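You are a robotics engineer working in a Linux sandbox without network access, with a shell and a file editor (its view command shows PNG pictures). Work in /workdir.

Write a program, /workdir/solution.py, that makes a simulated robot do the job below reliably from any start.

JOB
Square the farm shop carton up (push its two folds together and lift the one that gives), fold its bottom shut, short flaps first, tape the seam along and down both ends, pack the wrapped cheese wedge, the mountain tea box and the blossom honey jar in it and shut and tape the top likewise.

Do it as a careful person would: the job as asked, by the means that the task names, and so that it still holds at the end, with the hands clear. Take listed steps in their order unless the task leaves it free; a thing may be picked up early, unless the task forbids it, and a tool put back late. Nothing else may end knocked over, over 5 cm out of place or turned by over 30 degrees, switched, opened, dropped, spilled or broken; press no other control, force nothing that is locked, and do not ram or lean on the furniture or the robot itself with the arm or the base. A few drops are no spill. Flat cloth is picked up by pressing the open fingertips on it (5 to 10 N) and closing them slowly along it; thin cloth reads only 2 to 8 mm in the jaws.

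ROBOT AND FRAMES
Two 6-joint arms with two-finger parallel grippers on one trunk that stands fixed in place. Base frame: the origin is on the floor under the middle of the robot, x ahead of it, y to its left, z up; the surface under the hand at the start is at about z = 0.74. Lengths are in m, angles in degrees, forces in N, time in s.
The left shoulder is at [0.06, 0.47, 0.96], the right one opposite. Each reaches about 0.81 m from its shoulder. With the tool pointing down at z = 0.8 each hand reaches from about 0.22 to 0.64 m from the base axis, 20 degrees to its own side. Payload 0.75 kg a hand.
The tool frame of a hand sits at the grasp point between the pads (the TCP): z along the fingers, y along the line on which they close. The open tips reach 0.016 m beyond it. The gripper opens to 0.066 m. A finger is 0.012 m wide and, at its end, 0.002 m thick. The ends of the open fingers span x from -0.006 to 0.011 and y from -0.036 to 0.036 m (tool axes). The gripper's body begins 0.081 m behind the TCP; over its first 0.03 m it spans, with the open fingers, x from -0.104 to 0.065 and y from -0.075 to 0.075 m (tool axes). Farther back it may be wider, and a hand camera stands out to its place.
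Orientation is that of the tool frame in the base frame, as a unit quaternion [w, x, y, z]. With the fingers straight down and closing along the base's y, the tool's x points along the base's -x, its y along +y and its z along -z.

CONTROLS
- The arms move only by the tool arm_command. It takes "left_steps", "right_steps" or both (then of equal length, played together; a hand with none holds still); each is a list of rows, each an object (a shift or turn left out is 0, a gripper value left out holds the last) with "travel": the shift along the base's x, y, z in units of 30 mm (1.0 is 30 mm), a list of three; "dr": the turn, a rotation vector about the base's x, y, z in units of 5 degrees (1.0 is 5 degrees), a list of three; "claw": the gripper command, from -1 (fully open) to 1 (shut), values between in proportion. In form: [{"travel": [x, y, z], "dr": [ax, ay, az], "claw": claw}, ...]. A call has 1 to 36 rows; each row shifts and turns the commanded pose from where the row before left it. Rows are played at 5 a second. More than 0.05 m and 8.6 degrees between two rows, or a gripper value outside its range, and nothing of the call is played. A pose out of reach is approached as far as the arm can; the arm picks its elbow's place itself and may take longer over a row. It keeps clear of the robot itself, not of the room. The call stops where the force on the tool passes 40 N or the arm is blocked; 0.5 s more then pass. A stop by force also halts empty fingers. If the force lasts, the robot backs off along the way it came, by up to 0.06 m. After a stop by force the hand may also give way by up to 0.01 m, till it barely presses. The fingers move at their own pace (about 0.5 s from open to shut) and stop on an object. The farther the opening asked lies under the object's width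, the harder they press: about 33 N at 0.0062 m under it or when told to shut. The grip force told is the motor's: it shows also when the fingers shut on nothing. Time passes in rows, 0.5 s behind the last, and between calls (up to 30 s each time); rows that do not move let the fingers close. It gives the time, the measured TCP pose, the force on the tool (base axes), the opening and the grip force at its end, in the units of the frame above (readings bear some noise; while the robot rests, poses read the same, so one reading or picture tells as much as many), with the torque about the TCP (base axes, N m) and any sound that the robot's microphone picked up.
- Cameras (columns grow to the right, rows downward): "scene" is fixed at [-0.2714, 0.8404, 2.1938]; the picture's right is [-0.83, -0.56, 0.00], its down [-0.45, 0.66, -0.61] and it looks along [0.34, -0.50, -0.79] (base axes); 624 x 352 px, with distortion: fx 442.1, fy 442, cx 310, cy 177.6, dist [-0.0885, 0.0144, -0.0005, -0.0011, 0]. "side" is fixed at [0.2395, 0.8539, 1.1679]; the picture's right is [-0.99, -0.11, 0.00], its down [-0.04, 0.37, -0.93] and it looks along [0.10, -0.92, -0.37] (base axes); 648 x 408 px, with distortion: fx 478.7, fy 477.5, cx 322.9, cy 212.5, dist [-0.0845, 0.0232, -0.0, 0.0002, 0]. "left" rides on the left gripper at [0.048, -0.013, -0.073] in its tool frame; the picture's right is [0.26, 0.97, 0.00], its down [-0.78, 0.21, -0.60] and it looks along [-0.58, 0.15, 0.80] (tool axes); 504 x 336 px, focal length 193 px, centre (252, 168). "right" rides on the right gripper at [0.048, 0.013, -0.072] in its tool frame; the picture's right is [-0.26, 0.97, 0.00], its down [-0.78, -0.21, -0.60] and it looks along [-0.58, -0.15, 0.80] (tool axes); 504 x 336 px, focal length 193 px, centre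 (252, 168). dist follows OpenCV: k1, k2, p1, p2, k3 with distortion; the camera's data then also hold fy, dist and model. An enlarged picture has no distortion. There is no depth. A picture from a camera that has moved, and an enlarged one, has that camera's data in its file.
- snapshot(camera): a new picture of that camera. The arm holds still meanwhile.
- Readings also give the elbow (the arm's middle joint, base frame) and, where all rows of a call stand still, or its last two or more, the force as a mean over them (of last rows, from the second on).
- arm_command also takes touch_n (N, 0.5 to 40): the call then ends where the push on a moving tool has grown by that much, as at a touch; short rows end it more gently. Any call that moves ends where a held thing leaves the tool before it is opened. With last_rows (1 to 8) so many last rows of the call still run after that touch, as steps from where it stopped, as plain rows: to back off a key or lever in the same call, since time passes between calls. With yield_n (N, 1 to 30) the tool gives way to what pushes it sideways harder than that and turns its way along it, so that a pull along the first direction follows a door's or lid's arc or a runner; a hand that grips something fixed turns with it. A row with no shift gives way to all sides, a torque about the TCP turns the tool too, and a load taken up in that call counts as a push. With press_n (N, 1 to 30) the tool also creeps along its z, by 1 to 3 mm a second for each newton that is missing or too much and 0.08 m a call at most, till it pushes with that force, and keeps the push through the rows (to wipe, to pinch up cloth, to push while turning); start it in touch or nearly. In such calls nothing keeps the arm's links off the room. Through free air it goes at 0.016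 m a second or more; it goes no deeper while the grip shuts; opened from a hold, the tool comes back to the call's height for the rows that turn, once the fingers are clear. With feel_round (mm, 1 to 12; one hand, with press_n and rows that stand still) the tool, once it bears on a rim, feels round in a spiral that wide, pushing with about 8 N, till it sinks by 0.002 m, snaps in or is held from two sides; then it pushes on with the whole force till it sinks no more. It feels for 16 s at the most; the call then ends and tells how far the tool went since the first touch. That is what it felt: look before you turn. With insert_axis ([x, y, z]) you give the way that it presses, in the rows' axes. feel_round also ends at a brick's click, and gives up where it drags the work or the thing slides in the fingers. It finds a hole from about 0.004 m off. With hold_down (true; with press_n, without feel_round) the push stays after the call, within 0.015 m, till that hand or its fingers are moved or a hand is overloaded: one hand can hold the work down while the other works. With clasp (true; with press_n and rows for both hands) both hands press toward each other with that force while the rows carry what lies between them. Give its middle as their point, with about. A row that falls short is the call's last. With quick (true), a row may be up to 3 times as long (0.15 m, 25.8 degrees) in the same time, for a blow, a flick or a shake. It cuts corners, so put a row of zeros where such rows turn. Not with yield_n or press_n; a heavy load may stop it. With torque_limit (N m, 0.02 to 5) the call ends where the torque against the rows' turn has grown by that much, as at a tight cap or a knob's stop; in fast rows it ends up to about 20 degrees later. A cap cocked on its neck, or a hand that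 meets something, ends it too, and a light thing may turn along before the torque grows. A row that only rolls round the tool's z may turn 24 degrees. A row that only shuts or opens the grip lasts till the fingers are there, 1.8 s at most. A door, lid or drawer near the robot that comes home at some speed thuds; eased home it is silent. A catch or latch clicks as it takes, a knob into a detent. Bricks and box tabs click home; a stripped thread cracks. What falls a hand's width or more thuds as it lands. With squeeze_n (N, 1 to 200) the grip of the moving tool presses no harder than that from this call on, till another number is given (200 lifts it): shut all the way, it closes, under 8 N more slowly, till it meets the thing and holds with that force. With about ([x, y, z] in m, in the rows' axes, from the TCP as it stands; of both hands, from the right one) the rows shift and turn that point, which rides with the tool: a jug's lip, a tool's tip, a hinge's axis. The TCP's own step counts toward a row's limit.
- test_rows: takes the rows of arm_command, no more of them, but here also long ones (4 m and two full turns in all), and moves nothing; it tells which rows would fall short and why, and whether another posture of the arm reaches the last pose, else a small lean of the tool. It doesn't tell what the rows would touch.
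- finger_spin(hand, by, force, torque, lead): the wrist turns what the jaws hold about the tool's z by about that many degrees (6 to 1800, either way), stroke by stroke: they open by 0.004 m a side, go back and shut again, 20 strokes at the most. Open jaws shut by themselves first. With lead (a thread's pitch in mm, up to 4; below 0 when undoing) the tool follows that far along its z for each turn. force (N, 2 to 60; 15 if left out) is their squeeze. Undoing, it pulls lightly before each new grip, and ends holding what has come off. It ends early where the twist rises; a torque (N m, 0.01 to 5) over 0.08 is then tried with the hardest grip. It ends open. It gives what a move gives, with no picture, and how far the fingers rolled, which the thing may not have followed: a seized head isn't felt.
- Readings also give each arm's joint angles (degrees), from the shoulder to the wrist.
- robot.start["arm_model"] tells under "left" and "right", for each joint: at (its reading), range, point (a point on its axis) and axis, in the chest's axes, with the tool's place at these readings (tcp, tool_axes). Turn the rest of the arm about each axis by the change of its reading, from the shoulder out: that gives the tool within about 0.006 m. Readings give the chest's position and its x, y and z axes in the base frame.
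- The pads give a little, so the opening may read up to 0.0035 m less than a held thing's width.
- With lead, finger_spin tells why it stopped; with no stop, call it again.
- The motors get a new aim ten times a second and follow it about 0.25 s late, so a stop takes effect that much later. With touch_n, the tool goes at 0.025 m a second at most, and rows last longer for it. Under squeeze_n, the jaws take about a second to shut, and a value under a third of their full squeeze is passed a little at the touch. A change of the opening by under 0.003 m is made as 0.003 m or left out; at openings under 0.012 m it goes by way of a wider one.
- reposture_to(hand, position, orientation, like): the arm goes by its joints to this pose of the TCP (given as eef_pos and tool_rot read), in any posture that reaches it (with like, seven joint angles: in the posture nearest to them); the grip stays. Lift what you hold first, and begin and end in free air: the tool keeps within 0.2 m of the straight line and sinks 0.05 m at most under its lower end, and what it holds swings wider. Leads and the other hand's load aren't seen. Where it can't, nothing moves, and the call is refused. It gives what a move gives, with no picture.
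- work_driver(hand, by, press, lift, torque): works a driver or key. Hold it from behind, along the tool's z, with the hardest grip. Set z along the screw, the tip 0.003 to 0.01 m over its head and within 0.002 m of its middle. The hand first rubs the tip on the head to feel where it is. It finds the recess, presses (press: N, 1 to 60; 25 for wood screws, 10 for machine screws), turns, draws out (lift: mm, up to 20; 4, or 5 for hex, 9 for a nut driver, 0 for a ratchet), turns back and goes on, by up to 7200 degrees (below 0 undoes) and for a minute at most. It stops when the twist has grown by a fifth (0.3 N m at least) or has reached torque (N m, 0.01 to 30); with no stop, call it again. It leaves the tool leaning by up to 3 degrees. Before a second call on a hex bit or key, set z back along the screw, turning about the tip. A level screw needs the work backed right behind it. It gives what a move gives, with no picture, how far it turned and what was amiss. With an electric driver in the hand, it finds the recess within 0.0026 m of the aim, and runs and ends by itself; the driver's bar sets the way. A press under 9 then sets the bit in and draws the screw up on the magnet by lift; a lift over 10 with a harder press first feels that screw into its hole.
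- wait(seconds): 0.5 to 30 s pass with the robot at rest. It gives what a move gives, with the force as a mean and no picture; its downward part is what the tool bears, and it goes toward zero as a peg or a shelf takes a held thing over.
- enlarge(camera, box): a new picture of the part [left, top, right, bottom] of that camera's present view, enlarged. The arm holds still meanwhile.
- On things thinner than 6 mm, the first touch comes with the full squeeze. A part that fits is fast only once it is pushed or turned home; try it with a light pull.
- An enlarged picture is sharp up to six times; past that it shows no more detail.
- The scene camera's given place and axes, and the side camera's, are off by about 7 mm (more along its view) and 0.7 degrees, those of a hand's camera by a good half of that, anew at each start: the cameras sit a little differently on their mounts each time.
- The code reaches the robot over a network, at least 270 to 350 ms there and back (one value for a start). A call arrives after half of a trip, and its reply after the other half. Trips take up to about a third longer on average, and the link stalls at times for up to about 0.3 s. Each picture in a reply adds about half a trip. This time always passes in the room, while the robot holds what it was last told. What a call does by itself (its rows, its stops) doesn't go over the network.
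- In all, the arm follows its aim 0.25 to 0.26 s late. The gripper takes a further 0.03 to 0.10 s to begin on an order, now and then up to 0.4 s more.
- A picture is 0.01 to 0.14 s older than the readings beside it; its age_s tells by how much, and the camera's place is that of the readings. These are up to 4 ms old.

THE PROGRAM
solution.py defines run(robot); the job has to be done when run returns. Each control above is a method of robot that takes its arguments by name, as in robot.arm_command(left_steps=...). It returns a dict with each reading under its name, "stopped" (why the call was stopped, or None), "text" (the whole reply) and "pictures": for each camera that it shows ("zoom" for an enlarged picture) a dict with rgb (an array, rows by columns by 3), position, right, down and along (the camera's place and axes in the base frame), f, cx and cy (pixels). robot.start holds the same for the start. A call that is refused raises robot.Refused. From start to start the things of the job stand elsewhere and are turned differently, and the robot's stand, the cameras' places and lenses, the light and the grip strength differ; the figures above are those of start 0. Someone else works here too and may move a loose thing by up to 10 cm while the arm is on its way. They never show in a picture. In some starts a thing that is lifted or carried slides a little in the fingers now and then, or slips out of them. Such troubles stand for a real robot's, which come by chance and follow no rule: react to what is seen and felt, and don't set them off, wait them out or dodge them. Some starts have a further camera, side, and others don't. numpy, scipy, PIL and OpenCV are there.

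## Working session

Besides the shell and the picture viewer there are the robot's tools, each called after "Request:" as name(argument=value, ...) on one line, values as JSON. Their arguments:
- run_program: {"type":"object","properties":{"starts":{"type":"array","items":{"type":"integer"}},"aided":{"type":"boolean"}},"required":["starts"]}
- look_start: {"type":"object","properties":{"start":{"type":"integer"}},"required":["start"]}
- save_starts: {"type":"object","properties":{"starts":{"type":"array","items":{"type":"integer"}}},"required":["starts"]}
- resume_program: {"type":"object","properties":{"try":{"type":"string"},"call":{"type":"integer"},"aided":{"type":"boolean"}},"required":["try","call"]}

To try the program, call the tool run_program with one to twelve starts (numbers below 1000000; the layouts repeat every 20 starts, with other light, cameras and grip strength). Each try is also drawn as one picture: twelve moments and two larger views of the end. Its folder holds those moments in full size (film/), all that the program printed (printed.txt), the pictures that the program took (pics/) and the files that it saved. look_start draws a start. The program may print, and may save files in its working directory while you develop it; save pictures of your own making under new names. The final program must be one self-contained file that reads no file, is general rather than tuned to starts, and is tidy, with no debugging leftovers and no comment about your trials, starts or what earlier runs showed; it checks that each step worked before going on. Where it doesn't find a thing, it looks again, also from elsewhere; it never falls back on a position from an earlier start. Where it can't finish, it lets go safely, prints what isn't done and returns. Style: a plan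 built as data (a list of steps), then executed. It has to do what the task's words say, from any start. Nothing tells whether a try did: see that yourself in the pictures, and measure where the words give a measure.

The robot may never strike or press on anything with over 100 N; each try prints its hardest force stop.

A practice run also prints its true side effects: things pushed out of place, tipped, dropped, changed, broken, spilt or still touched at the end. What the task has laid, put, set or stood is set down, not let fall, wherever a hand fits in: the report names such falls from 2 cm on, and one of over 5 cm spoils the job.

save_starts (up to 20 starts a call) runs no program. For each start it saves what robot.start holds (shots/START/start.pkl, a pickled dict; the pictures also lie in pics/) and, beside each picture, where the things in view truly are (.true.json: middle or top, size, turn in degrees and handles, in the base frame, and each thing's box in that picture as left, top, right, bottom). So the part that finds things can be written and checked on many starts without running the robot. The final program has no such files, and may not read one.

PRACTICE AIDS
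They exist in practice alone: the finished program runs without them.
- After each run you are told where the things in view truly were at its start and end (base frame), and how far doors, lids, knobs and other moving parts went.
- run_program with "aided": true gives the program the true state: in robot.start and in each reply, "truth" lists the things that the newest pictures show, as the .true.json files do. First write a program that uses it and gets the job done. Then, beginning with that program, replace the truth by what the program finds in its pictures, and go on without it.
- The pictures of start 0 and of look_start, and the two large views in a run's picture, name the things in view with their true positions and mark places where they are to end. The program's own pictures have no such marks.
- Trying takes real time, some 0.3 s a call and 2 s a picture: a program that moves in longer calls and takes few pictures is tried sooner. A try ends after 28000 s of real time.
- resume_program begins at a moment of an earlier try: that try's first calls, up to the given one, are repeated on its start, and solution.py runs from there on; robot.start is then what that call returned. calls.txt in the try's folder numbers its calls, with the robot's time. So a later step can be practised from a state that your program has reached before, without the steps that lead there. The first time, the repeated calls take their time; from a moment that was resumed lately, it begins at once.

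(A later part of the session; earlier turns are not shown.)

```bash
cd /workdir; cat src/c_vision.py src/d1_find.py
```

```text
# ---------------------------------------------------------------------------------------------
# Seeing: pictures, and fitting a thing's outline to them
# ---------------------------------------------------------------------------------------------

COLOURS = {     # ranges of hue (degrees) and saturation
    "card": ((24, 39), (0.23, 0.58)),
    "yellow": ((38.5, 70), (0.2, 0.64)),
    "gold": ((33.5, 58), (0.55, 1)),
    "green": ((85, 175), (0.13, 1)),
    "red": ((-15, 14), (0.42, 1)),
    "tape": ((17, 37), (0.57, 1))}
LABELLED = ("yellow", "green")          # things of these colours bear white print
PLATFORM = block([-0.2, 0.19], [-0.66, 0.66], [0.79, 0.835])


class View:
    """A picture from a hand camera, with its colours made neutral and the robot masked out."""

    def __init__(self, arm, picture):
        self.arm, self.joints, self.tool = arm, arm.joints, arm.pose
        self.on_hand = mounting(arm, picture)
        self.focal, self.centre = picture["f"], vec(picture["cx"], picture["cy"]) - 0.5
        rgb = cv2.GaussianBlur(picture["rgb"].astype(np.float32), (0, 0), 0.6) + 1
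        tints = (rgb / rgb.mean(2, keepdims=True))[(rgb.min(2) > 50) & (rgb.max(2) < 235)][::7]
        cast = np.ones(3)
        for within in (0.2, 0.1, 0.05):
            cast = np.median(np.r_[[cast], tints[np.abs(tints - cast).max(1) < within]], axis=0)
        rgb = (rgb / cast).astype(np.float32)
        hue, self.saturation, self.value = cv2.split(cv2.cvtColor(rgb, cv2.COLOR_RGB2HSV))
        self.hue, self.chroma = wrap(hue), rgb - rgb.mean(2, keepdims=True)
        finger = np.r_[block([-0.006, 0.011], [-0.003, 0.005], [0.018]),
                       block([-0.028, 0.028], [0.003, 0.029], [-0.045])] + Y * arm.opening / 2
        self.past_fingers = ~self.cover([self.tool.place(finger), self.tool.place(finger * (1, -1, 1))])
        self.known = self.past_fingers & ~self.cover([PLATFORM]) & (self.value > 35)
        self.maps = {}

    def camera(self, errors=None):
        """The camera's true pose, by the arm's known errors or by trial ones."""
        errors = self.arm.errors if errors is None else errors
        tool = true_pose(self.arm.side, self.joints, errors)
        return Pose(tool.place(self.on_hand.p + errors[CAMERA_SHIFT]),
                    tool.R @ turn(errors[CAMERA_TURN]) @ self.on_hand.R)

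    def project(self, points, camera=None):
        camera = camera or self.camera()
        local = (points - camera.p) @ camera.R
        return self.centre + self.focal * local[..., :2] / np.maximum(local[..., 2:], 0.005)

    def on_level(self, pixel, height):
        """The point at a given height that a pixel shows."""
        camera = self.camera()
        ray = camera.R @ np.r_[(pixel - self.centre) / self.focal, 1]
        return camera.p + ray * (height - camera.p[2]) / min(ray[2], -0.01)

    def cover(self, solids, camera=None):
        """The pixels that convex solids cover."""
        camera = camera or self.camera()
        mask = np.zeros(self.value.shape, np.uint8)
        for corners in solids:
            depth = (corners - camera.p) @ camera.R[:, 2] - 0.005
            cuts = [a + (b - a) * da / (da - db) for a, da in zip(corners[depth > 0], depth[depth > 0])
                    for b, db in zip(corners[depth <= 0], depth[depth <= 0])]
            if depth.max() > 0:
                pixels = self.project(np.array([*corners[depth > 0], *cuts]), camera)
                cv2.fillConvexPoly(mask, cv2.convexHull(np.int32(pixels * 4)), 1, shift=2)
        return mask > 0

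    def evidence(self, colour):
        """For each pixel 1 where it has the colour, -1 where it has not and 0 where it is hidden."""
        if colour not in self.maps:
            hues, saturations = COLOURS[colour]
            mask = ((hues[0] < self.hue) & (self.hue < hues[1]) & (self.value > (25 if colour == "red" else 42))
                    & (saturations[0] < self.saturation) & (self.saturation <= saturations[1]))
            mask = cv2.medianBlur(mask.astype(np.uint8), 3) > 0
            if colour in LABELLED:
                mask = binary_fill_holes(mask)
            telling = (self.value > 65 * (colour != "red")) & ((self.value < 240) | (colour not in LABELLED))
            self.maps[colour] = np.where(mask, 1, -1 * telling).astype(np.float32) * self.known
        return self.maps[colour]


def sample(image, pixels):
    return map_coordinates(image, [pixels[..., 1], pixels[..., 0]], order=1)


def outline(view, parts, camera):
    """Points on the outline of convex parts: the two corners that each lies between, its share of
    the way from one to the other, its outward normal in the picture and its part's colour."""
    rows, first = [], 0
    covers = {colour: view.cover([c for other, c in parts if other == colour], camera).astype(np.float32)
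              for colour in {colour for colour, _ in parts}}
    for colour, corners in parts:
        pixels = view.project(corners, camera)
        hull = cv2.convexHull(pixels.astype(np.float32), returnPoints=False)[:, 0]
        ahead = (corners - camera.p) @ camera.R[:, 2] > 0.01
        for a, b in zip(hull, np.roll(hull, -1)):
            side = pixels[b] - pixels[a]
            count = min(int(norm(side) / 6 + 0.7), 60) * (ahead[a] and ahead[b])
            rows += [(first + a, first + b, (k + 0.5) / count, side[1] / norm(side), -side[0] / norm(side),
                      list(COLOURS).index(colour)) for k in range(count)]
        first += len(corners)
    rows = np.array(rows).reshape(-1, 6)
    beyond = view.project(points_of(rows, parts), camera) + 3 * rows[:, 3:5]
    for colour, cover in covers.items():
        rows[(rows[:, 5] == list(COLOURS).index(colour)) & (sample(cover, beyond) > 0.5), 5] = -1
    return rows[rows[:, 5] >= 0]


def points_of(rows, parts):
    corners = np.concatenate([corners for _, corners in parts])
    a, b, share = corners[rows[:, 0].astype(int)], corners[rows[:, 1].astype(int)], rows[:, 2:3]
    return a + (b - a) * share


def match_edges(view, parts, camera, reach):
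    """The outline's points that have an edge of their colour within reach (pixels), where those
    edges lie, and how many points are in plain sight."""
    rows = outline(view, parts, camera)
    pixels, normals = view.project(points_of(rows, parts), camera), rows[:, 3:5]
    steps = np.arange(-reach - 3, reach + 4)
    lines = pixels[:, None] + steps[:, None] * normals[:, None]
    profile = np.zeros(lines.shape[:2])
    for k in np.unique(rows[:, 5]):
        profile[rows[:, 5] == k] = sample(view.evidence(list(COLOURS)[int(k)]), lines[rows[:, 5] == k])
    pairs = (profile[:, 1:] + profile[:, :-1]) / 2
    strength = np.minimum(pairs[:, :-5], -pairs[:, 5:])
    best = (np.minimum(strength, 0.7) - 0.2 * np.abs(steps[3:-3]) / reach).argmax(1)
    found = strength[np.arange(len(rows)), best] > 0.5
    near = steps[3:-3][best, None] + np.arange(-3.5, 3.6, 0.5)
    lines = pixels[:, None] + near[..., None] * normals[:, None]
    tones = np.stack([sample(view.chroma[..., k], lines) for k in range(3)], axis=2)
    change = np.linalg.norm(tones[:, 2:] - tones[:, :-2], axis=2)
    weight = np.maximum(change - 0.5 * change.max(1, keepdims=True, initial=0), 0) + 1e-9
    edges = pixels + normals * ((weight * near[:, 1:-1]).sum(1) / weight.sum(1))[:, None]
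    in_sight = np.abs(profile[:, [reach, -reach - 1]]).min(1) > 0.9
    return rows[found], edges[found], int((in_sight | found).sum())


@dataclass
class Fit:
    values: np.ndarray
    matched: np.ndarray     # by view: points of the outline that lie on an edge
    in_sight: np.ndarray    # by view: points of the outline that are not hidden

    @property
    def support(self):
        return self.matched.sum() / (self.in_sight.sum() + 5)


def fit_outline(views, shape, guess, spread, reaches=(14, 7, 3), cameras=None):
    """Adjusts the values of shape(values), a list of (colour, corners), till its outline lies on
    the views' edges. spread says how far each value is likely to be from its guess."""
    fixed = [view.camera() for view in views]
    cameras = cameras or (lambda _: fixed)
    guess, spread = np.asarray(guess, float), np.asarray(spread, float)

    def misses(scaled):
        values = guess + scaled * spread
        parts = shape(values)
        return [((view.project(points_of(rows, parts), camera) - edges) * rows[:, 3:5]).sum(1)
                for view, camera, (rows, edges, _) in zip(views, cameras(values), matches)]

    def costs(scaled):
        pixels = np.concatenate(misses(scaled))
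        return np.r_[pixels / (1 + (pixels / slack) ** 2) ** 0.35, 2 * scaled]

    scaled = np.zeros(len(guess))
    for reach in reaches:
        values, slack = guess + scaled * spread, reach / 3
        parts = shape(values)
        matches = [match_edges(view, parts, camera, reach) for view, camera in zip(views, cameras(values))]
        scaled = least_squares(costs, scaled, max_nfev=5).x
    return Fit(guess + scaled * spread, np.array([(np.abs(m) < 1.5).sum() for m in misses(scaled)]),
               np.array([count for _, _, count in matches]))


def covered(views, parts):
    """The evidence for the parts' colours in all the pixels that they cover."""
    return np.concatenate([view.evidence(colour)[view.cover([c for other, c in parts if other == colour])]
                           for view in views for colour in {colour for colour, _ in parts}])


def overlap(views, parts):
    evidence = covered(views, parts)
    return evidence.sum() / (evidence.size + 100)


def blobs(view, colour, height):
    """Where over the table the larger patches of a colour lie, if they are at a given height."""
    _, _, stats, middles = cv2.connectedComponentsWithStats((view.evidence(colour) > 0).astype(np.uint8))
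    order = [k for k in np.argsort(-stats[:, 4]) if k and stats[k, 4] > 60]
    spots = [view.on_level(middles[k], height) for k in order]
    return [spot[:2] for spot in spots if 0.15 < spot[0] < 0.8 and -0.9 < spot[1] < 0.55][:5]


# ---------------------------------------------------------------------------------------------
# The things of the job
# ---------------------------------------------------------------------------------------------

LENGTH, WIDTH, FLAP, BOARD = 0.22, 0.15, 0.075, 0.003       # the carton's inner measures
LONG_HINGE, SHORT_HINGE = 0.051, 0.047                      # from its middle along its height
FLAT = 2.3                                                  # its corner's angle while it lies flat
UPRIGHT, BOTTOM_UP = 0.7925, 0.8665                         # its middle's height, on its bottom or on flaps
LYING = np.array([Y, Z, X]).T


def carton_parts(frame, corner, upper=(0, 0, 0, 0), lower=0):
    """The carton's walls and flaps. The frame's x is along its length and z toward the upper flaps,
    whose angles are given in the order -y, +x, +y, -x; corner is the angle between its walls."""
    across = vec(-cos(corner), sin(corner), 0) * WIDTH / 2
    posts = [s * X * LENGTH / 2 + t * across for s, t in ((-1, -1), (1, -1), (1, 1), (-1, 1))]
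    solids = []
    for k, angle in enumerate(upper):
        start, end = posts[k], posts[(k + 1) % 4]
        length, hinge = norm(end - start), (LONG_HINGE, SHORT_HINGE)[k % 2]
        wall = Pose(start, rz(heading(end - start)))
        solids.append(wall.place(block([0, length], [-BOARD, 0], [-hinge, hinge])))
        flap = block([BOARD, length - BOARD], [-BOARD / 2, BOARD / 2], [0, FLAP])
        for end, fold in ((1, angle), (-1, lower)):
            solids.append(wall.place((flap @ rx(fold) + vec(0, -BOARD / 2, hinge)) * (1, 1, end)))
    return [("card", frame.place(solid)) for solid in solids]


def lying_frame(x, y, yaw, corner):
    return Pose(vec(x, y, TABLE + BOARD + sin(corner) * WIDTH / 2), rz(yaw) @ LYING)


def lying_carton(values):
    return carton_parts(lying_frame(*values), values[3])


def table_frame(place):
    return Pose(vec(place[0], place[1], TABLE), rz(place[2]))


@dataclass(eq=False)
class Thing:
    """A rigid thing on the table; its place is its x, y and yaw."""
    name: str
    parts: list                 # (colour, corners) in its own frame; it is spotted by the first
    turns: range                # the yaws from which it is fitted
    room: np.ndarray            # half its length, half its width, and its height
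    grip: np.ndarray = None     # where the TCP holds it, in its own frame
    grip_turns: tuple = None    # the hand's yaws about it
    grip_width: float = None

    def shape(self, place):
        return self.posed(table_frame(place))

    def posed(self, frame):
        return [(colour, frame.place(corners)) for colour, corners in self.parts]

    def footprint(self, place):
        return table_frame(place).place(block(np.linspace(-1, 1, 7), (-1, 0, 1), [0]) * self.room)

    def touches(self, place, points, margin):
        frame = table_frame(place)
        return bool((np.abs((points - frame.p) @ frame.R) < self.room + margin).all(1).any())


CHEESE = Thing("cheese wedge", [("yellow", np.r_[block([-0.0595], [-0.0265, 0.0265], [0, 0.038]),
                                                 block([0.0595], [-0.012, 0.012], [0, 0.038])])],
               range(0, 360, 20), vec(0.06, 0.026, 0.04), vec(-0.008, 0, 0.03), (0, 180), 0.04)
TEA = Thing("tea box", [("green", block([-0.0545, 0.0545], [-0.0255, 0.0255], [0, 0.039]))],
            range(0, 180, 20), vec(0.055, 0.026, 0.04), vec(0, 0, 0.03), (0, 180), 0.051)
JAR = Thing("honey jar", [("gold", drum(0, 0, 0.021, [0.043, 0.062]))],
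            range(1), vec(0.026, 0.026, 0.062), vec(0, 0, 0.05), tuple(range(0, 360, 30)), 0.043)
HANDLE = rounded((-0.192, -0.0575), (-0.039, -0.015), (0.012, 0.046), 0.006)
GUN = Thing("tape gun", [("red", drum(0, 0, 0.0364, [0.053, 0.054])), ("tape", drum(0, 0, 0.0538, [0.004, 0.054])),
                         ("red", HANDLE)],
            range(0, 360, 15), vec(0.19, 0.075, 0.06), vec(-0.0817, -0.027, 0.019), (180, 187, 173, 194), 0.023)
FLAT_CARTON = Thing("flat carton", [(colour, corners - Z * TABLE) for colour, corners in lying_carton((0, 0, 0, FLAT))],
                    range(-90, 90, 15), vec(0.127, 0.187, 0.012))
GOODS = (CHEESE, TEA, JAR)
ROLLER = vec(0.1053, -0.0618, 0.029)    # the middle of the gun's roller, in the gun's frame
ROLLER_RADIUS, ROLLER_HALF = 0.012, 0.025


def likely_places(views, thing):
    """Rough places of a thing, by how well it would cover patches of its colour, the best first."""
    colour, corners = thing.parts[0]
    shifts = block(*[(-0.05, 0, 0.05) if thing is FLAT_CARTON else [0]] * 2, [0])
    places = [np.r_[spot, yaw] + shift for spot in blobs(views[0], colour, TABLE + corners[:, 2].mean())
              for shift in shifts for yaw in thing.turns]
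    scores = np.array([covered(views, thing.shape(place)).sum() for place in places])
    return [places[k] for k in np.argsort(-scores)[:5] if scores[k] > 0]


def search(views, thing, known=None):
    """The place of a thing as the views show it, or None if its outline has too little support.
    Of yaws that look alike, it gives the one nearest to that of a known place."""
    def shape(values):
        return thing.posed(table_frame(values) + Z * values[3])

    def filled(fit):
        return overlap(views, [part for part in shape(fit.values) if part[0] == thing.parts[0][0]])

    guesses = likely_places(views, thing) + ([] if known is None else [known])
    fits = [fit_outline(views, shape, np.r_[place, 0], (0.05, 0.05, 30, 0.003), (20, 10, 5, 3)) for place in guesses]
    least = 0.55 if known is None else 0.35
    fits = [fit for fit in fits if fit.support > least and filled(fit) > 0.3 and abs(fit.values[3]) < 0.012]
    if not fits:
        return None
    x, y, yaw, _ = max(fits, key=lambda fit: (3 * fit.matched - fit.in_sight).sum()).values
    near = 0 if known is None else known[2]
    return vec(x, y, near + wrap(yaw - near, thing.turns.stop - thing.turns.start))


def calibrate(rig, views, guess):
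    """Finds both arms' errors, and the flat carton's place, from views of that carton."""
    def errors(values, side):
        return values[3:].reshape(2, -1)[list(SIDES).index(side)]

    fit = fit_outline(views, FLAT_CARTON.shape,
                      np.r_[guess, 0 * ERROR_SPREAD, 0 * ERROR_SPREAD],
                      np.r_[0.05, 0.05, 10, ERROR_SPREAD, ERROR_SPREAD], (40, 25, 15, 8, 4, 3, 3),
                      lambda values: [view.camera(errors(values, view.arm.side)) for view in views])
    for side in SIDES:
        rig[side].errors = errors(fit.values, side)
        rig[side].aim = rig[side].pose
    return fit


# ---------------------------------------------------------------------------------------------
# Choosing where to look from
# ---------------------------------------------------------------------------------------------

GAZE = ry(-16)                          # its z is the middle of what a hand camera sees past the fingers
PARK = {side: Pose(vec(0.3, 0.42 * s, 1.06), rz(-10 * s) @ DOWN, WIDE) for side, s in SIDES.items()}


def looking_at(arm, target, distance, toward, tilt, yaw):
    """The pose in which a hand's camera sees a target along a line that leans toward a heading."""
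    sight = leaning(toward, tilt, yaw)
    return tips_at(target - sight[:, 2] * distance, sight @ GAZE.T, arm.camera.p, opening=WIDE)


def viewpoints(arm, target, distances, floor, tilts=(8, 25, 42), near=0.2, far=0.56):
    """All poses on a coarse grid from which a hand's camera has a clear view of a target."""
    poses = []
    for way in itertools.product(distances, range(0, 360, 30), tilts, range(0, 360, 30)):
        pose = looking_at(arm, target, *way)
        points = pose.place(HAND_POINTS)
        if (points[:, 2].min() > floor and points[:, 0].max() < far and pose.place(arm.camera.p)[0] > near
                and reachable(arm.side, pose)):
            poses.append(pose)
    return poses


def nearest(side, poses):
    """The pose whose posture is nearest to the parked one."""
    parked = inverse(side, PARK[side])
    return min(poses, key=lambda pose: norm(inverse(side, pose) - parked))


def most_varied(arm, poses, count):
    """So many of the poses, starting with the nearest, that their joint angles differ most."""
    joints = np.array([inverse(arm.side, pose) for pose in poses])
    gaps = np.linalg.norm((joints[:, None] - joints) * (1.5, 1.5, 1.5, 1, 1, 0.5), axis=2)
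    chosen = [int(np.abs(joints - arm.joints).max(1).argmin())]
    while len(chosen) < count:
        chosen.append(int(gaps[chosen].min(0).argmax()))
    tour = [chosen.pop(0)]
    while chosen:
        tour.append(chosen.pop(gaps[tour[-1], chosen].argmin()))
    return [poses[k] for k in tour]


# ---------------------------------------------------------------------------------------------
# Steps: finding the things
# ---------------------------------------------------------------------------------------------

@dataclass
class Held:
    """A thing in a hand."""
    side: str
    thing: Thing
    pose: Pose                  # in the tool frame
    taken_from: np.ndarray      # its place on the table


class Job:
    """What the steps share: the arms, and what has been seen of the things."""

    def __init__(self, robot):
        self.rig = Rig(robot)
        self.places = {}        # of the things that lie on the table
        self.held = None
        self.carton = None      # the squared carton's middle, with x along its seam and z up
        self.corner = None      # the angle between its walls
        self.flaps = None       # the angles of its upper flaps
        self.gun_home = None    # the place where the tape gun is to be put back
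        self.gun_grip = None    # the grip in which it was taken
        self.taped_to = None    # how far along the seam the tape has been laid
        self.rips = 0           # how often the roll has been heard since the tape last parted
        self.nudge = None       # what feeling and listening have added to the roller's aim


LOOKOUTS = {
    FLAT_CARTON: [(0.36, -0.22), (0.42, -0.1), (0.38, -0.4)],
    GUN: [(0.38, -0.52), (0.33, -0.68), (0.52, -0.55), (0.35, -0.35)],
    **dict.fromkeys(GOODS, [(0.4, 0.17), (0.42, 0), (0.33, 0.3), (0.54, 0.2), (0.3, 0.06), (0.55, 0)])}
ALOFT = 1.01                    # a hand above this height is clear of all that is on the table


def look_at(rig, side, spot, distance=0.44, floor=ALOFT):
    """A hand's view of a spot on the table."""
    poses = viewpoints(rig[side], vec(spot[0], spot[1], TABLE), (distance, distance + 0.06), floor)
    if not poses:
        raise Failed(f"the {side} hand has no view of the table there")
    rig.travel({side: nearest(side, poses)}, above=floor)
    return rig.look(side)


def find(job, *things):
    """Looks from one lookout after another till it has seen where the things are."""
    missing = list(things)
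    side = "left" if things[0] in GOODS else "right"
    for spot in LOOKOUTS[things[0]]:
        view = look_at(job.rig, side, spot)
        for thing in list(missing):
            place = search([view], thing)
            if place is not None and side == "right":
                place = search([look_at(job.rig, side, place, 0.34, 0.93), view], thing)
            if place is not None:
                job.places[thing] = place
                missing.remove(thing)
        if not missing:
            return
    raise Failed("not found: the " + " and the ".join(thing.name for thing in missing))


def calibrate_arms(job):
    """Views the flat carton in many postures; how it seems to shift tells each arm's errors."""
    rig = job.rig
    rig.travel(PARK, above=ALOFT)
    for spot in LOOKOUTS[FLAT_CARTON]:
        guesses = likely_places([look_at(rig, "right", spot)], FLAT_CARTON)
        if not guesses:
            continue
        views, target = [], vec(max(guesses[0][0], 0.35), guesses[0][1], TABLE)
        for side in ("right", "left"):
            for pose in most_varied(rig[side], viewpoints(rig[side], target, (0.3, 0.38, 0.46, 0.54), 0.9), 9):
                rig.travel({side: pose})
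                views.append(rig.look(side))
            rig.travel({side: PARK[side]})
        fit = calibrate(rig, views, max(guesses, key=lambda g: covered(views, FLAT_CARTON.shape(g)).sum()))
        if fit.support > 0.7:
            job.places[FLAT_CARTON] = fit.values[:3]
            return
    raise Failed("the flat carton was not seen well enough")


def watch(rig, sides=SIDES):
    """Lifts the hands to where their cameras overlook the carton, and returns their views."""
    rig.travel({side: looking_at(rig[side], vec(0.37, -0.03, 0.86), 0.42, -70 * SIDES[side], 33, -60 * SIDES[side])
                for side in sides}, above=ALOFT)
    return [rig.look(side) for side in sides]


def fit_carton(views, shape, guesses, spread):
    """The carton's values from the best of some guesses, or from near them if it has been moved."""
    def best_fit(starts):
        return max((fit_outline(views, shape, start, spread, (20, 10, 5, 3)) for start in starts),
                   key=lambda fit: fit.support)

    fit = best_fit(guesses)
    if fit.support < 0.7:
        shifts = block(np.arange(-3, 4) * 0.035, np.arange(-3, 4) * 0.035, (-20, 0, 20))
        fit = best_fit([fit.values] + [max((np.r_[guess[:3] + shift, guess[3:]] for shift in shifts),
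                                           key=lambda start: covered(views, shape(start)).sum())
                                       for guess in guesses])
    if fit.support < 0.5:
        raise Failed("the carton does not look as it should")
    return fit.values


def measure_carton(job, flaps=None, sides=SIDES):
    """Renews the standing carton's pose, its corner's angle and its upper flaps' angles; returns
    the views that they were taken from."""
    height = job.carton.p[2]

    def shape(values):
        frame = Pose(vec(values[0], values[1], height), rz(values[2]))
        return carton_parts(frame, values[3], values[4:], 90 * (height < BOTTOM_UP))

    guess = np.r_[job.carton.p[:2], heading(job.carton.R[:, 0]), 90, job.flaps if flaps is None else flaps]
    views = watch(job.rig, sides)
    x, y, yaw, job.corner, *job.flaps = fit_carton(views, shape, [guess], (0.03, 0.03, 10, 3, 10, 10, 10, 10))
    job.carton = Pose(vec(x, y, height), rz(yaw))
    return views
```

```bash
cd /workdir; cat src/d2_goods.py src/d3_carton.py
```

```text
# ---------------------------------------------------------------------------------------------
# Steps: picking things up and making room
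# ---------------------------------------------------------------------------------------------

SHELF = [(0.575, 0.255), (0.255, 0.2), (0.575, 0.16), (0.565, 0.08)]    # where the goods wait
RELAYS = block((0.4, 0.47, 0.33), (0.05, -0.03, 0.12), [0])[:, :2]      # both hands reach these
ROOM_NEEDED = [(0.22, 0.505, -0.5, 0.135), (0.3, 0.505, 0.135, 0.5)]    # x and y ranges, for the hands
PACKING_LEAN = 15
LEANS = (PACKING_LEAN, 0, 25, -15, 35, 45)
CARRYING = 0.85                                                         # goods pass over each other


def grips(thing, leans):
    """The poses in which a hand can hold a thing, in the thing's frame."""
    return [Pose(thing.grip, leaning(yaw, lean, yaw), WIDE) for lean in leans for yaw in thing.grip_turns]


def hover(pose):
    return pose.back(0.1) + Z * 0.025


def is_clear(job, thing, points, margin):
    """Whether points keep off the robot's platform and off all things but one."""
    low, high = PLATFORM.min(0), PLATFORM.max(0)
    return not (((low < points) & (points < high)).all(1).any()
                or any(other.touches(place, points, margin)
                       for other, place in job.places.items() if other is not thing))


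def can_hold(job, side, thing, place, grip):
    pose = table_frame(place) @ grip
    points = np.r_[pose.place(HAND_POINTS), pose.back(0.025).place(HAND_POINTS)]
    return (reachable(side, pose, hover(pose)) and lowest(pose) > TABLE + 0.002
            and is_clear(job, thing, points, 0.006))


def packing_grip(job, thing, place):
    options = [grip for grip in grips(thing, [PACKING_LEAN]) if can_hold(job, "left", thing, place, grip)]
    return min(options, key=lambda grip: abs(inverse("left", table_frame(place) @ grip)[5]), default=None)


def out_of_the_way(thing, place, slack=0.0):
    x, y, _ = thing.footprint(place).T
    return not any(((x0 + slack < x) & (x < x1 - slack) & (y0 < y) & (y < y1 - slack)).any()
                   for x0, x1, y0, y1 in ROOM_NEEDED)


def way_to_move(job, side, thing, place):
    """A grip on a thing, and a free place to take it to: on the shelf with the left hand, or to
    where the left hand reaches with the right one. None if there is none."""
    held = [grip for grip in grips(thing, LEANS) if can_hold(job, side, thing, place, grip)]
    for spot, grip, yaw in itertools.product(SHELF if side == "left" else RELAYS, held, range(0, 360, 30)):
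        goal = np.r_[spot, yaw]
        if ((side == "right" or out_of_the_way(thing, goal)) and is_clear(job, thing, thing.footprint(goal), 0.028)
                and can_hold(job, side, thing, goal, grip) and packing_grip(job, thing, goal)):
            return grip, goal
    return None


def pick_up(job, side, thing, grip, squeeze, above):
    """Closes a hand on a thing, looking twice on the way. Returns False, with the thing's place
    renewed, if it was not where it was thought to be or is not between the fingers."""
    rig, arm = job.rig, job.rig[side]
    rig.travel({side: hover(table_frame(job.places[thing]) @ grip)}, above=above)
    for distance in (0.06, 0.03):
        known, seen = table_frame(job.places[thing]), search([rig.look(side)], thing, job.places[thing])
        if seen is None:
            find(job, thing)
            return False
        job.places[thing] = seen
        pose = table_frame(seen) @ grip
        if norm(pose.p - (known @ grip).p) > 0.025 or abs(turn_of(pose.R @ (known @ grip).R.T)[2]) > 15:
            return False
        rig.move({side: pose.back(distance)}, rest=2)
    if rig.move({side: pose}, step=0.01, rest=2, free=0, must=False) and norm(arm.lag) < 0.009:
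        if abs(rig.grip(side, 0, squeeze) - thing.grip_width) < 0.009:
            job.held = Held(side, thing, grip.inverted, job.places.pop(thing))
            return True
        rig.grip(side, WIDE)
    rig.move({side: hover(pose)})
    find(job, thing)
    return False


def let_go(job):
    job.rig.grip(job.held.side, WIDE)
    job.rig[job.held.side].load, job.held = (0.0, TIP), None


def measure_held(job):
    """Renews a held thing's pose in the hand from that hand's own view, as it may have slid."""
    held = job.held
    view, parts = job.rig.look(held.side), [("red", HANDLE)] if held.thing is GUN else held.thing.parts
    view.known[:] = True                # it lies in front of the fingers

    def pose(droop, x, y, z):
        return Pose(vec(x, y, z), ry(-droop)) @ held.pose

    def shape(values):
        return [(colour, (view.tool @ pose(*values)).place(corners)) for colour, corners in parts]

    fit = max((fit_outline([view], shape, (droop, 0, 0, 0), (5, 0.01, 0.0015, 0.005), (30, 15, 7, 3))
               for droop in (0, -8, 8)), key=lambda fit: fit.matched.sum())
    if fit.support < 0.3:
        raise Failed(f"the {held.thing.name} is not in the hand as it should be")
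    droop, x, _, z = fit.values
    held.pose = pose(droop, x, 0, z if held.thing is GUN else np.clip(z / 2, -0.002, 0.008))


def lift_good(job, side, thing, grip, above):
    if not pick_up(job, side, thing, grip, 15, above):
        return False
    arm = job.rig[side]
    pose, arm.load = arm.aim.but(opening=None), (0.15, np.zeros(3))
    job.rig.move({side: pose + Z * 0.025}, {side: hover(pose)}, step=0.02, free=0)
    return True


def set_down(job, goal, above):
    """Sets the held one of the goods on the table, and looks where it has come to stand."""
    rig, held = job.rig, job.held
    side, thing = held.side, held.thing
    rig.travel({side: hover(table_frame(goal) @ held.pose.inverted)}, above=above)
    measure_held(job)
    pose = table_frame(goal) @ held.pose.inverted
    rig.move({side: pose + Z * 0.025}, rest=1)
    rig.move({side: pose}, step=0.007, rest=2, free=0)
    let_go(job)
    rig.move({side: pose.back(0.04)}, {side: hover(pose)}, rest=1)
    seen = search([rig.look(side)], thing, goal)
    if seen is None:
        find(job, thing)
    else:
        job.places[thing] = seen


def move_good(job, side, thing, grip, goal):
    if lift_good(job, side, thing, grip, CARRYING):
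        set_down(job, goal, CARRYING)


def slide_box(job, thing):
    """Draws a box that no hand can grip to where one can, with the fingertips on its top."""
    rig, place = job.rig, job.places[thing]
    top = vec(place[0], place[1], TABLE + thing.room[2])
    for tilt, side in itertools.product((25, 35, 45, 55), SIDES):
        toward = heading(top - SHOULDER[side])
        touch = tips_at(top, leaning(toward, tilt, toward), vec(0.008, 0, 0.016), opening=0.015)
        if not reachable(side, touch, touch + Z * 0.04):
            continue
        for length, way in itertools.product((0.05, 0.08, 0.11), range(90, 271, 30)):
            shift = length * vec(cos(way), sin(way), 0)
            if (all(is_clear(job, thing, thing.footprint(place + shift * k / 4), 0.005) for k in range(1, 5))
                    and reachable(side, touch + shift)
                    and all(any(way_to_move(job, hand, thing, place + shift * k) for hand in SIDES) for k in (0.8, 1))):
                rig.travel({side: touch + Z * 0.04}, above=CARRYING)
                pressed = (touch + Z * -0.003).but(push=Z * -5)
                rig.move({side: touch + Z * 0.008}, {side: pressed}, {side: pressed + shift},
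                         {side: touch + shift + Z * 0.05}, step=0.008, free=0)
                rig.travel({side: PARK[side]}, above=CARRYING)
                find(job, thing)
                return True
    return False


def make_room(job):
    """Sets the goods aside, where they are out of the way and the left hand can fetch them."""
    find(job, *GOODS)
    for _ in range(12):
        waiting = [thing for thing in GOODS if not (out_of_the_way(thing, job.places[thing], 0.012)
                                                    and packing_grip(job, thing, job.places[thing]))]
        if not waiting:
            return
        ways = ((side, thing, way_to_move(job, side, thing, job.places[thing]))
                for side in SIDES for thing in waiting)
        side, thing, way = next((entry for entry in ways if entry[2]), (None, None, None))
        if not way:
            job.rig.travel(PARK, above=CARRYING)
            if not any(slide_box(job, thing) for thing in waiting if thing is not JAR):
                raise Failed("no hand can get at the " + waiting[0].name)
        elif side == "right":
            job.rig.travel({"left": PARK["left"]}, above=CARRYING)
            move_good(job, side, thing, *way)
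            job.rig.travel({side: PARK[side]}, above=CARRYING)
        else:
            move_good(job, side, thing, *way)
    raise Failed("the goods could not be set aside")


# ---------------------------------------------------------------------------------------------
# Steps: squaring the carton and turning it
# ---------------------------------------------------------------------------------------------

SQUARING_PLACE = vec(0.378, -0.08, 0)
FOLD = (LENGTH + WIDTH) / 2             # from the flat carton's middle to its folds
END, FLANK = 0.113, 0.078               # from the squared carton's middle to its walls' outer faces
WORK_PLACE, WORK_YAW = vec(0.36, -0.015, 0), -18


def measure_lying(job, *guesses):
    return fit_carton(watch(job.rig), lying_carton, guesses, (0.03, 0.03, 10, 15))


def centre_carton(job):
    """Slides the flat carton between the arms with the fingertips on its top."""
    rig = job.rig

    def pins(place, lift):
        return {side: table_frame(place) @ tips_at((0.02, along, 0.011 + lift),
                                                   rz(-place[2]) @ leaning(-55 * SIDES[side], 18, -20 * SIDES[side]),
                                                   opening=0) for side, along in holds.items()}

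    depth = 0.002
    for _ in range(7):
        place = job.places[FLAT_CARTON]
        if norm((place - SQUARING_PLACE)[:2]) < 0.012 and abs(place[2]) < 4:
            return
        holds = {"left": 0.12, "right": -0.1}
        if not reachable("left", pins(place, 0)["left"], pins(place, 0.05)["left"]):
            holds = {"right": 0.12}
        rig.travel({**PARK, **pins(place, 0.05)}, above=CARRYING)
        rig.move(pins(place, 0.012), rest=2)
        path = [place + (SQUARING_PLACE - place) * (min(2 * share, 1), share, share) for share in np.linspace(0, 1, 7)]
        pressed = [{side: pose.but(push=Z * -4) for side, pose in pins(stop, -depth).items()} for stop in path]
        if not rig.move(*pressed, step=0.008, rest=2, free=0, must=False):
            depth -= 0.006
        rig.move({side: rig[side].aim.but(push=np.zeros(3)) + Z * 0.05 for side in holds}, step=0.015, free=0)
        job.places[FLAT_CARTON] = measure_lying(job, np.r_[place, FLAT], np.r_[SQUARING_PLACE, FLAT])[:3]
        if norm((job.places[FLAT_CARTON] - place)[:2]) < 0.006:
            depth += 0.003
    raise Failed("the flat carton could not be brought between the arms")


def square_carton(job):
    """Pushes the folds together and lifts the right one, which gives. The walls are bent well past
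    square, since they spring back."""
    rig = job.rig
    x, y, yaw, corner = *job.places[FLAT_CARTON], FLAT

    def stop(out, height, lean=24):
        return frame @ tips_at((0, LENGTH + out, height), leaning(-90, lean, 90), vec(0.008, 0, 0.016), opening=WIDE)

    def lifter(y, height):
        return frame @ tips_at((0, y, height), leaning(90, 12, 0), vec(0.0025, -WIDE / 2, 0.016), opening=WIDE)

    def arc(angle, out=0.0):
        lead = np.interp(angle, (10, 30, 60, 90, 104), (0.028, 0.008, 0.004, -0.003, -0.006))
        drop = np.interp(angle, (10, 45, 104), (0, 0.012, 0.006))
        return lifter(lead - (WIDTH + out) * cos(angle), 0.003 - drop + (WIDTH + out) * sin(angle))

    def presser(angle, lift, press=4, opening=0.03):
        """The fingertips on the upper wall, since the rear one would wedge in the closing fold."""
        lean = np.interp(angle, (106, 130), (-6, 10))
        point = (0, WIDE - opening / 2 - WIDTH * cos(angle),
                 2 * BOARD + WIDTH * sin(angle) + abs(sin(lean)) * opening / 2 + lift)
        return {"right": frame @ tips_at(point, leaning(90, lean, 0), opening=opening, push=Z * -press)}

    def both(angle):
        return {"left": stop(0.006, np.interp(angle, (20, 60), (0.0005, 0.007)), np.interp(angle, (20, 80), (24, 38))),
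                "right": arc(angle)}

    for attempt in range(4):
        frame = table_frame((x, y, yaw)) @ Pose(Y * (WIDTH * cos(corner) - LENGTH) / 2, np.eye(3))
        if corner < 15:
            rig.travel({"left": stop(0.006, 0.06), "right": lifter(-WIDTH - 0.015, 0.06)}, above=CARRYING)
            rig.move({"left": stop(0.006, 0.02), "right": lifter(-WIDTH - 0.01, 0.02)}, rest=2)
            rig.move({"left": stop(0.006, 0.01), "right": lifter(-WIDTH - 0.01, 0.008)}, step=0.005, rest=2)
            rig.move({"left": stop(0.006, 0.0005)}, step=0.005, free=0)
            push = 0.04 + 0.005 * attempt
            rig.move({"right": lifter(push - WIDTH, 0.008)}, step=0.006, rest=1, free=0)
            rig.move({"right": lifter(push - WIDTH, 0.03)}, step=0.005, rest=1, free=0)
            corner = 10
        else:
            rig.travel({"left": stop(0.05, 0.1), "right": arc(corner, 0.04) + frame.R @ Y * -0.02}, above=0.95)
            rig.move({"left": stop(0.015, 0.008), "right": arc(corner) + frame.R @ Y * -0.02}, step=0.015, rest=2)
            frame = table_frame(SQUARING_PLACE + Y * (WIDTH - LENGTH) / 2)
            rig.move({"left": stop(0.006, 0.008), "right": arc(corner) + Y * -0.01}, step=0.008, free=0)
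        rig.move(*(both(angle) for angle in np.r_[corner + 10:100:10, 104]), step=0.01, free=0)
        rig.move(*(presser(104, -0.004, opening=opening) for opening in np.linspace(WIDE, 0.03, 7)), swing=3, free=0)
        rig.move({"left": stop(0.02, 0.015, 38), **presser(106, -0.004)}, {"left": stop(0.14, 0.08)}, free=0)
        rig.move(*(presser(angle, -0.004) for angle in (115, 125, 137)), step=0.008, rest=8, free=0)
        rig.move(*(presser(angle, lift, 0) for angle, lift in ((125, 0.002), (110, 0.006), (95, 0.015), (90, 0.05))),
                 step=0.008, free=0)
        x, y, yaw, corner = measure_lying(job, *(
            np.r_[frame.place(Y * (LENGTH - WIDTH * cos(angle)) / 2)[:2], yaw, angle] for angle in (FLAT, 60, 90)))
        if corner > 80:
            del job.places[FLAT_CARTON]
            job.carton = Pose(lying_frame(x, y, yaw, corner).p, rz(yaw + 90))
            return
    raise Failed("the carton would not open out")


def clasp(middle, yaw, half, roll, offset, tilt=0, twists=(0, 0), force=0):
    """Both hands' poses with their open fingertips on two opposite walls, half apart from the
    middle and rolled about the line between them. Twisted against each other about that line,
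    the hands do not let the carton swivel on one fingertip of each."""
    frame = Pose(middle, rz(yaw) @ ry(-roll))
    spot = TIP - X * 0.0055 * np.clip(tilt / 6, -1, 1)
    return {side: frame @ tips_at(offset + s * half * Y, ry(twist) @ np.array([Z, -s * X, -s * Y]).T @ ry(tilt), spot,
                                  opening=WIDE, push=rz(yaw) @ Y * -s * force)
            for (side, s), twist in zip(SIDES.items(), twists)}


def stand_bottom_up(job):
    """Clasps the lying carton by its short walls and stands it on its top flaps."""
    rig, middle, yaw = job.rig, job.carton.p, heading(job.carton.R[:, 0]) - 90
    goal, tight = vec(0.39, -0.05, BOTTOM_UP), END - 0.009

    def hands(middle, yaw, half, roll):
        return clasp(middle, yaw, half, roll, vec(0.016, 0, 0.02))

    rig.travel(hands(middle + Z * 0.07, yaw, END + 0.06, 90), above=0.88)
    rig.move(hands(middle, yaw, END + 0.05, 90), hands(middle, yaw, END + 0.012, 90), rest=2)
    rig.move(hands(middle, yaw, END + 0.005, 90), step=0.005, rest=1)
    rig.move(hands(middle, yaw, tight, 90), step=0.004, rest=2, free=0)
    rig.move(hands(middle + Z * 0.03, yaw, tight, 90),
             *(hands(goal + Z * 0.0435, 0, tight, roll) for roll in range(90, -1, -10)), step=0.015, swing=6, free=0)
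    rig.move(hands(goal, 0, tight, 0), hands(goal, 0, END + 0.01, 0), step=0.005, rest=1, free=0)
    rig.move(hands(goal + Z * 0.03, 0, END + 0.07, 0), step=0.015)
    job.carton = Pose(goal, rz(90))
    measure_carton(job, (0, 0, 0, 0))
    if abs(job.corner - 90) > 12:
        raise Failed("the carton does not stand square")


def turn_to_work_place(job):
    """Pinches the near long flap and turns the carton till its seam points away from the robot."""
    rig = job.rig
    pinch = Pose(vec(0, FLANK - BOARD / 2, LONG_HINGE + 0.02), rz(180) @ DOWN, 0.04)
    start, goal = np.r_[job.carton.p[:2], heading(job.carton.R[:, 0])], WORK_PLACE + Z * (WORK_YAW + 180)
    path = [table_frame(start + (goal - start) * share) @ (pinch + Z * (BOTTOM_UP - TABLE))
            for share in np.linspace(0, 1, 9)]
    rig.travel({"right": path[0] + Z * 0.09}, above=ALOFT)
    rig.move({"right": path[0]}, step=0.02, rest=2)
    if rig.grip("right", 0, 15) > 0.008:
        raise Failed("the carton's flap is not between the fingers")
    rig.move(*({"right": pose.but(opening=None)} for pose in path[1:]), swing=5, rest=2, free=0)
    rig.grip("right", 0.03)
    rig.move({"right": raised("right", path[-1].but(opening=None), ALOFT)}, step=0.02)
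    job.carton = Pose(WORK_PLACE + Z * BOTTOM_UP, rz(WORK_YAW))
    measure_carton(job, (0, 95, 0, 95))


def turning_frame(x, y, yaw, roll):
    """The carton's frame as it rests on its top flaps, on an end or on its bottom."""
    return Pose(vec(x, y, np.interp(roll, (0, 90, 180), (BOTTOM_UP, TABLE + END, UPRIGHT))), rz(yaw) @ ry(-roll))


def measure_turning(job):
    """The half-taped carton's place, and by how much it has been turned over: as far as intended,
    or half way."""
    guesses = [np.r_[job.carton.p[:2], heading(job.carton.R[:, 0]), roll]
               for roll in (0 if job.carton.p[2] > UPRIGHT else 180, 90)]
    *place, roll = fit_carton(watch(job.rig), lambda values: carton_parts(turning_frame(*values), 90, [90] * 4),
                              guesses, (0.03, 0.03, 10, 0.1))
    return *place, round(roll)


def turn_over(job, x, y, yaw, start):
    """Clasps the carton by its long walls, about its centre of mass, and turns it onto its bottom."""
    rig, middle = job.rig, turning_frame(x, y, yaw, start).p
    air, goal = vec(0.37, -0.05, 0.935), WORK_PLACE + Z * (UPRIGHT + 0.002)

    def hands(middle, yaw, gap, roll, tilt, force=0):
        return clasp(middle, yaw, FLANK + gap, roll, Z * -0.011, tilt, (-12, 33), force)

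    def held(middle, yaw, roll, tilt):
        return hands(middle, yaw, -0.001, roll, tilt, 9)

    tilt = -16 * cos(start)
    rig.travel(hands(middle + Z * 0.06, yaw, 0.05, start, tilt * 1.25), above=0.9)
    rig.move(hands(middle, yaw, 0.03, start, tilt), hands(middle, yaw, 0.01, start, tilt), rest=2)
    rig.move(hands(middle, yaw, 0.004, start, tilt), step=0.005, rest=1)
    rig.move(held(middle, yaw, start, tilt), step=0.001, rest=2, free=0)
    rig.move(held(middle + Z * 0.03, yaw, start, tilt * 0.7), *(held(air, 0, roll, 0) for roll in range(start, 181, 10)),
             held(goal + Z * 0.06, WORK_YAW, 180, 18), held(goal + Z * 0.02, WORK_YAW, 180, 18),
             step=0.015, swing=5, free=0)
    job.carton = Pose(WORK_PLACE + Z * UPRIGHT, rz(WORK_YAW))
    rig.move(held(goal, WORK_YAW, 180, 18), hands(goal, WORK_YAW, 0.012, 180, 18), step=0.004, free=0)
    rig.move(hands(goal + Z * 0.03, WORK_YAW, 0.042, 180, 20), hands(goal + Z * 0.16, WORK_YAW, 0.052, 160, 10),
             step=0.02)


def turn_upright(job):
    for _ in range(4):
        x, y, yaw, roll = measure_turning(job)
        if roll == 180:
            job.carton, job.flaps = Pose(vec(x, y, UPRIGHT), rz(yaw)), (0, 0, 0, 0)
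            return
        turn_over(job, x, y, yaw, roll)
    raise Failed("the carton would not turn over")
```

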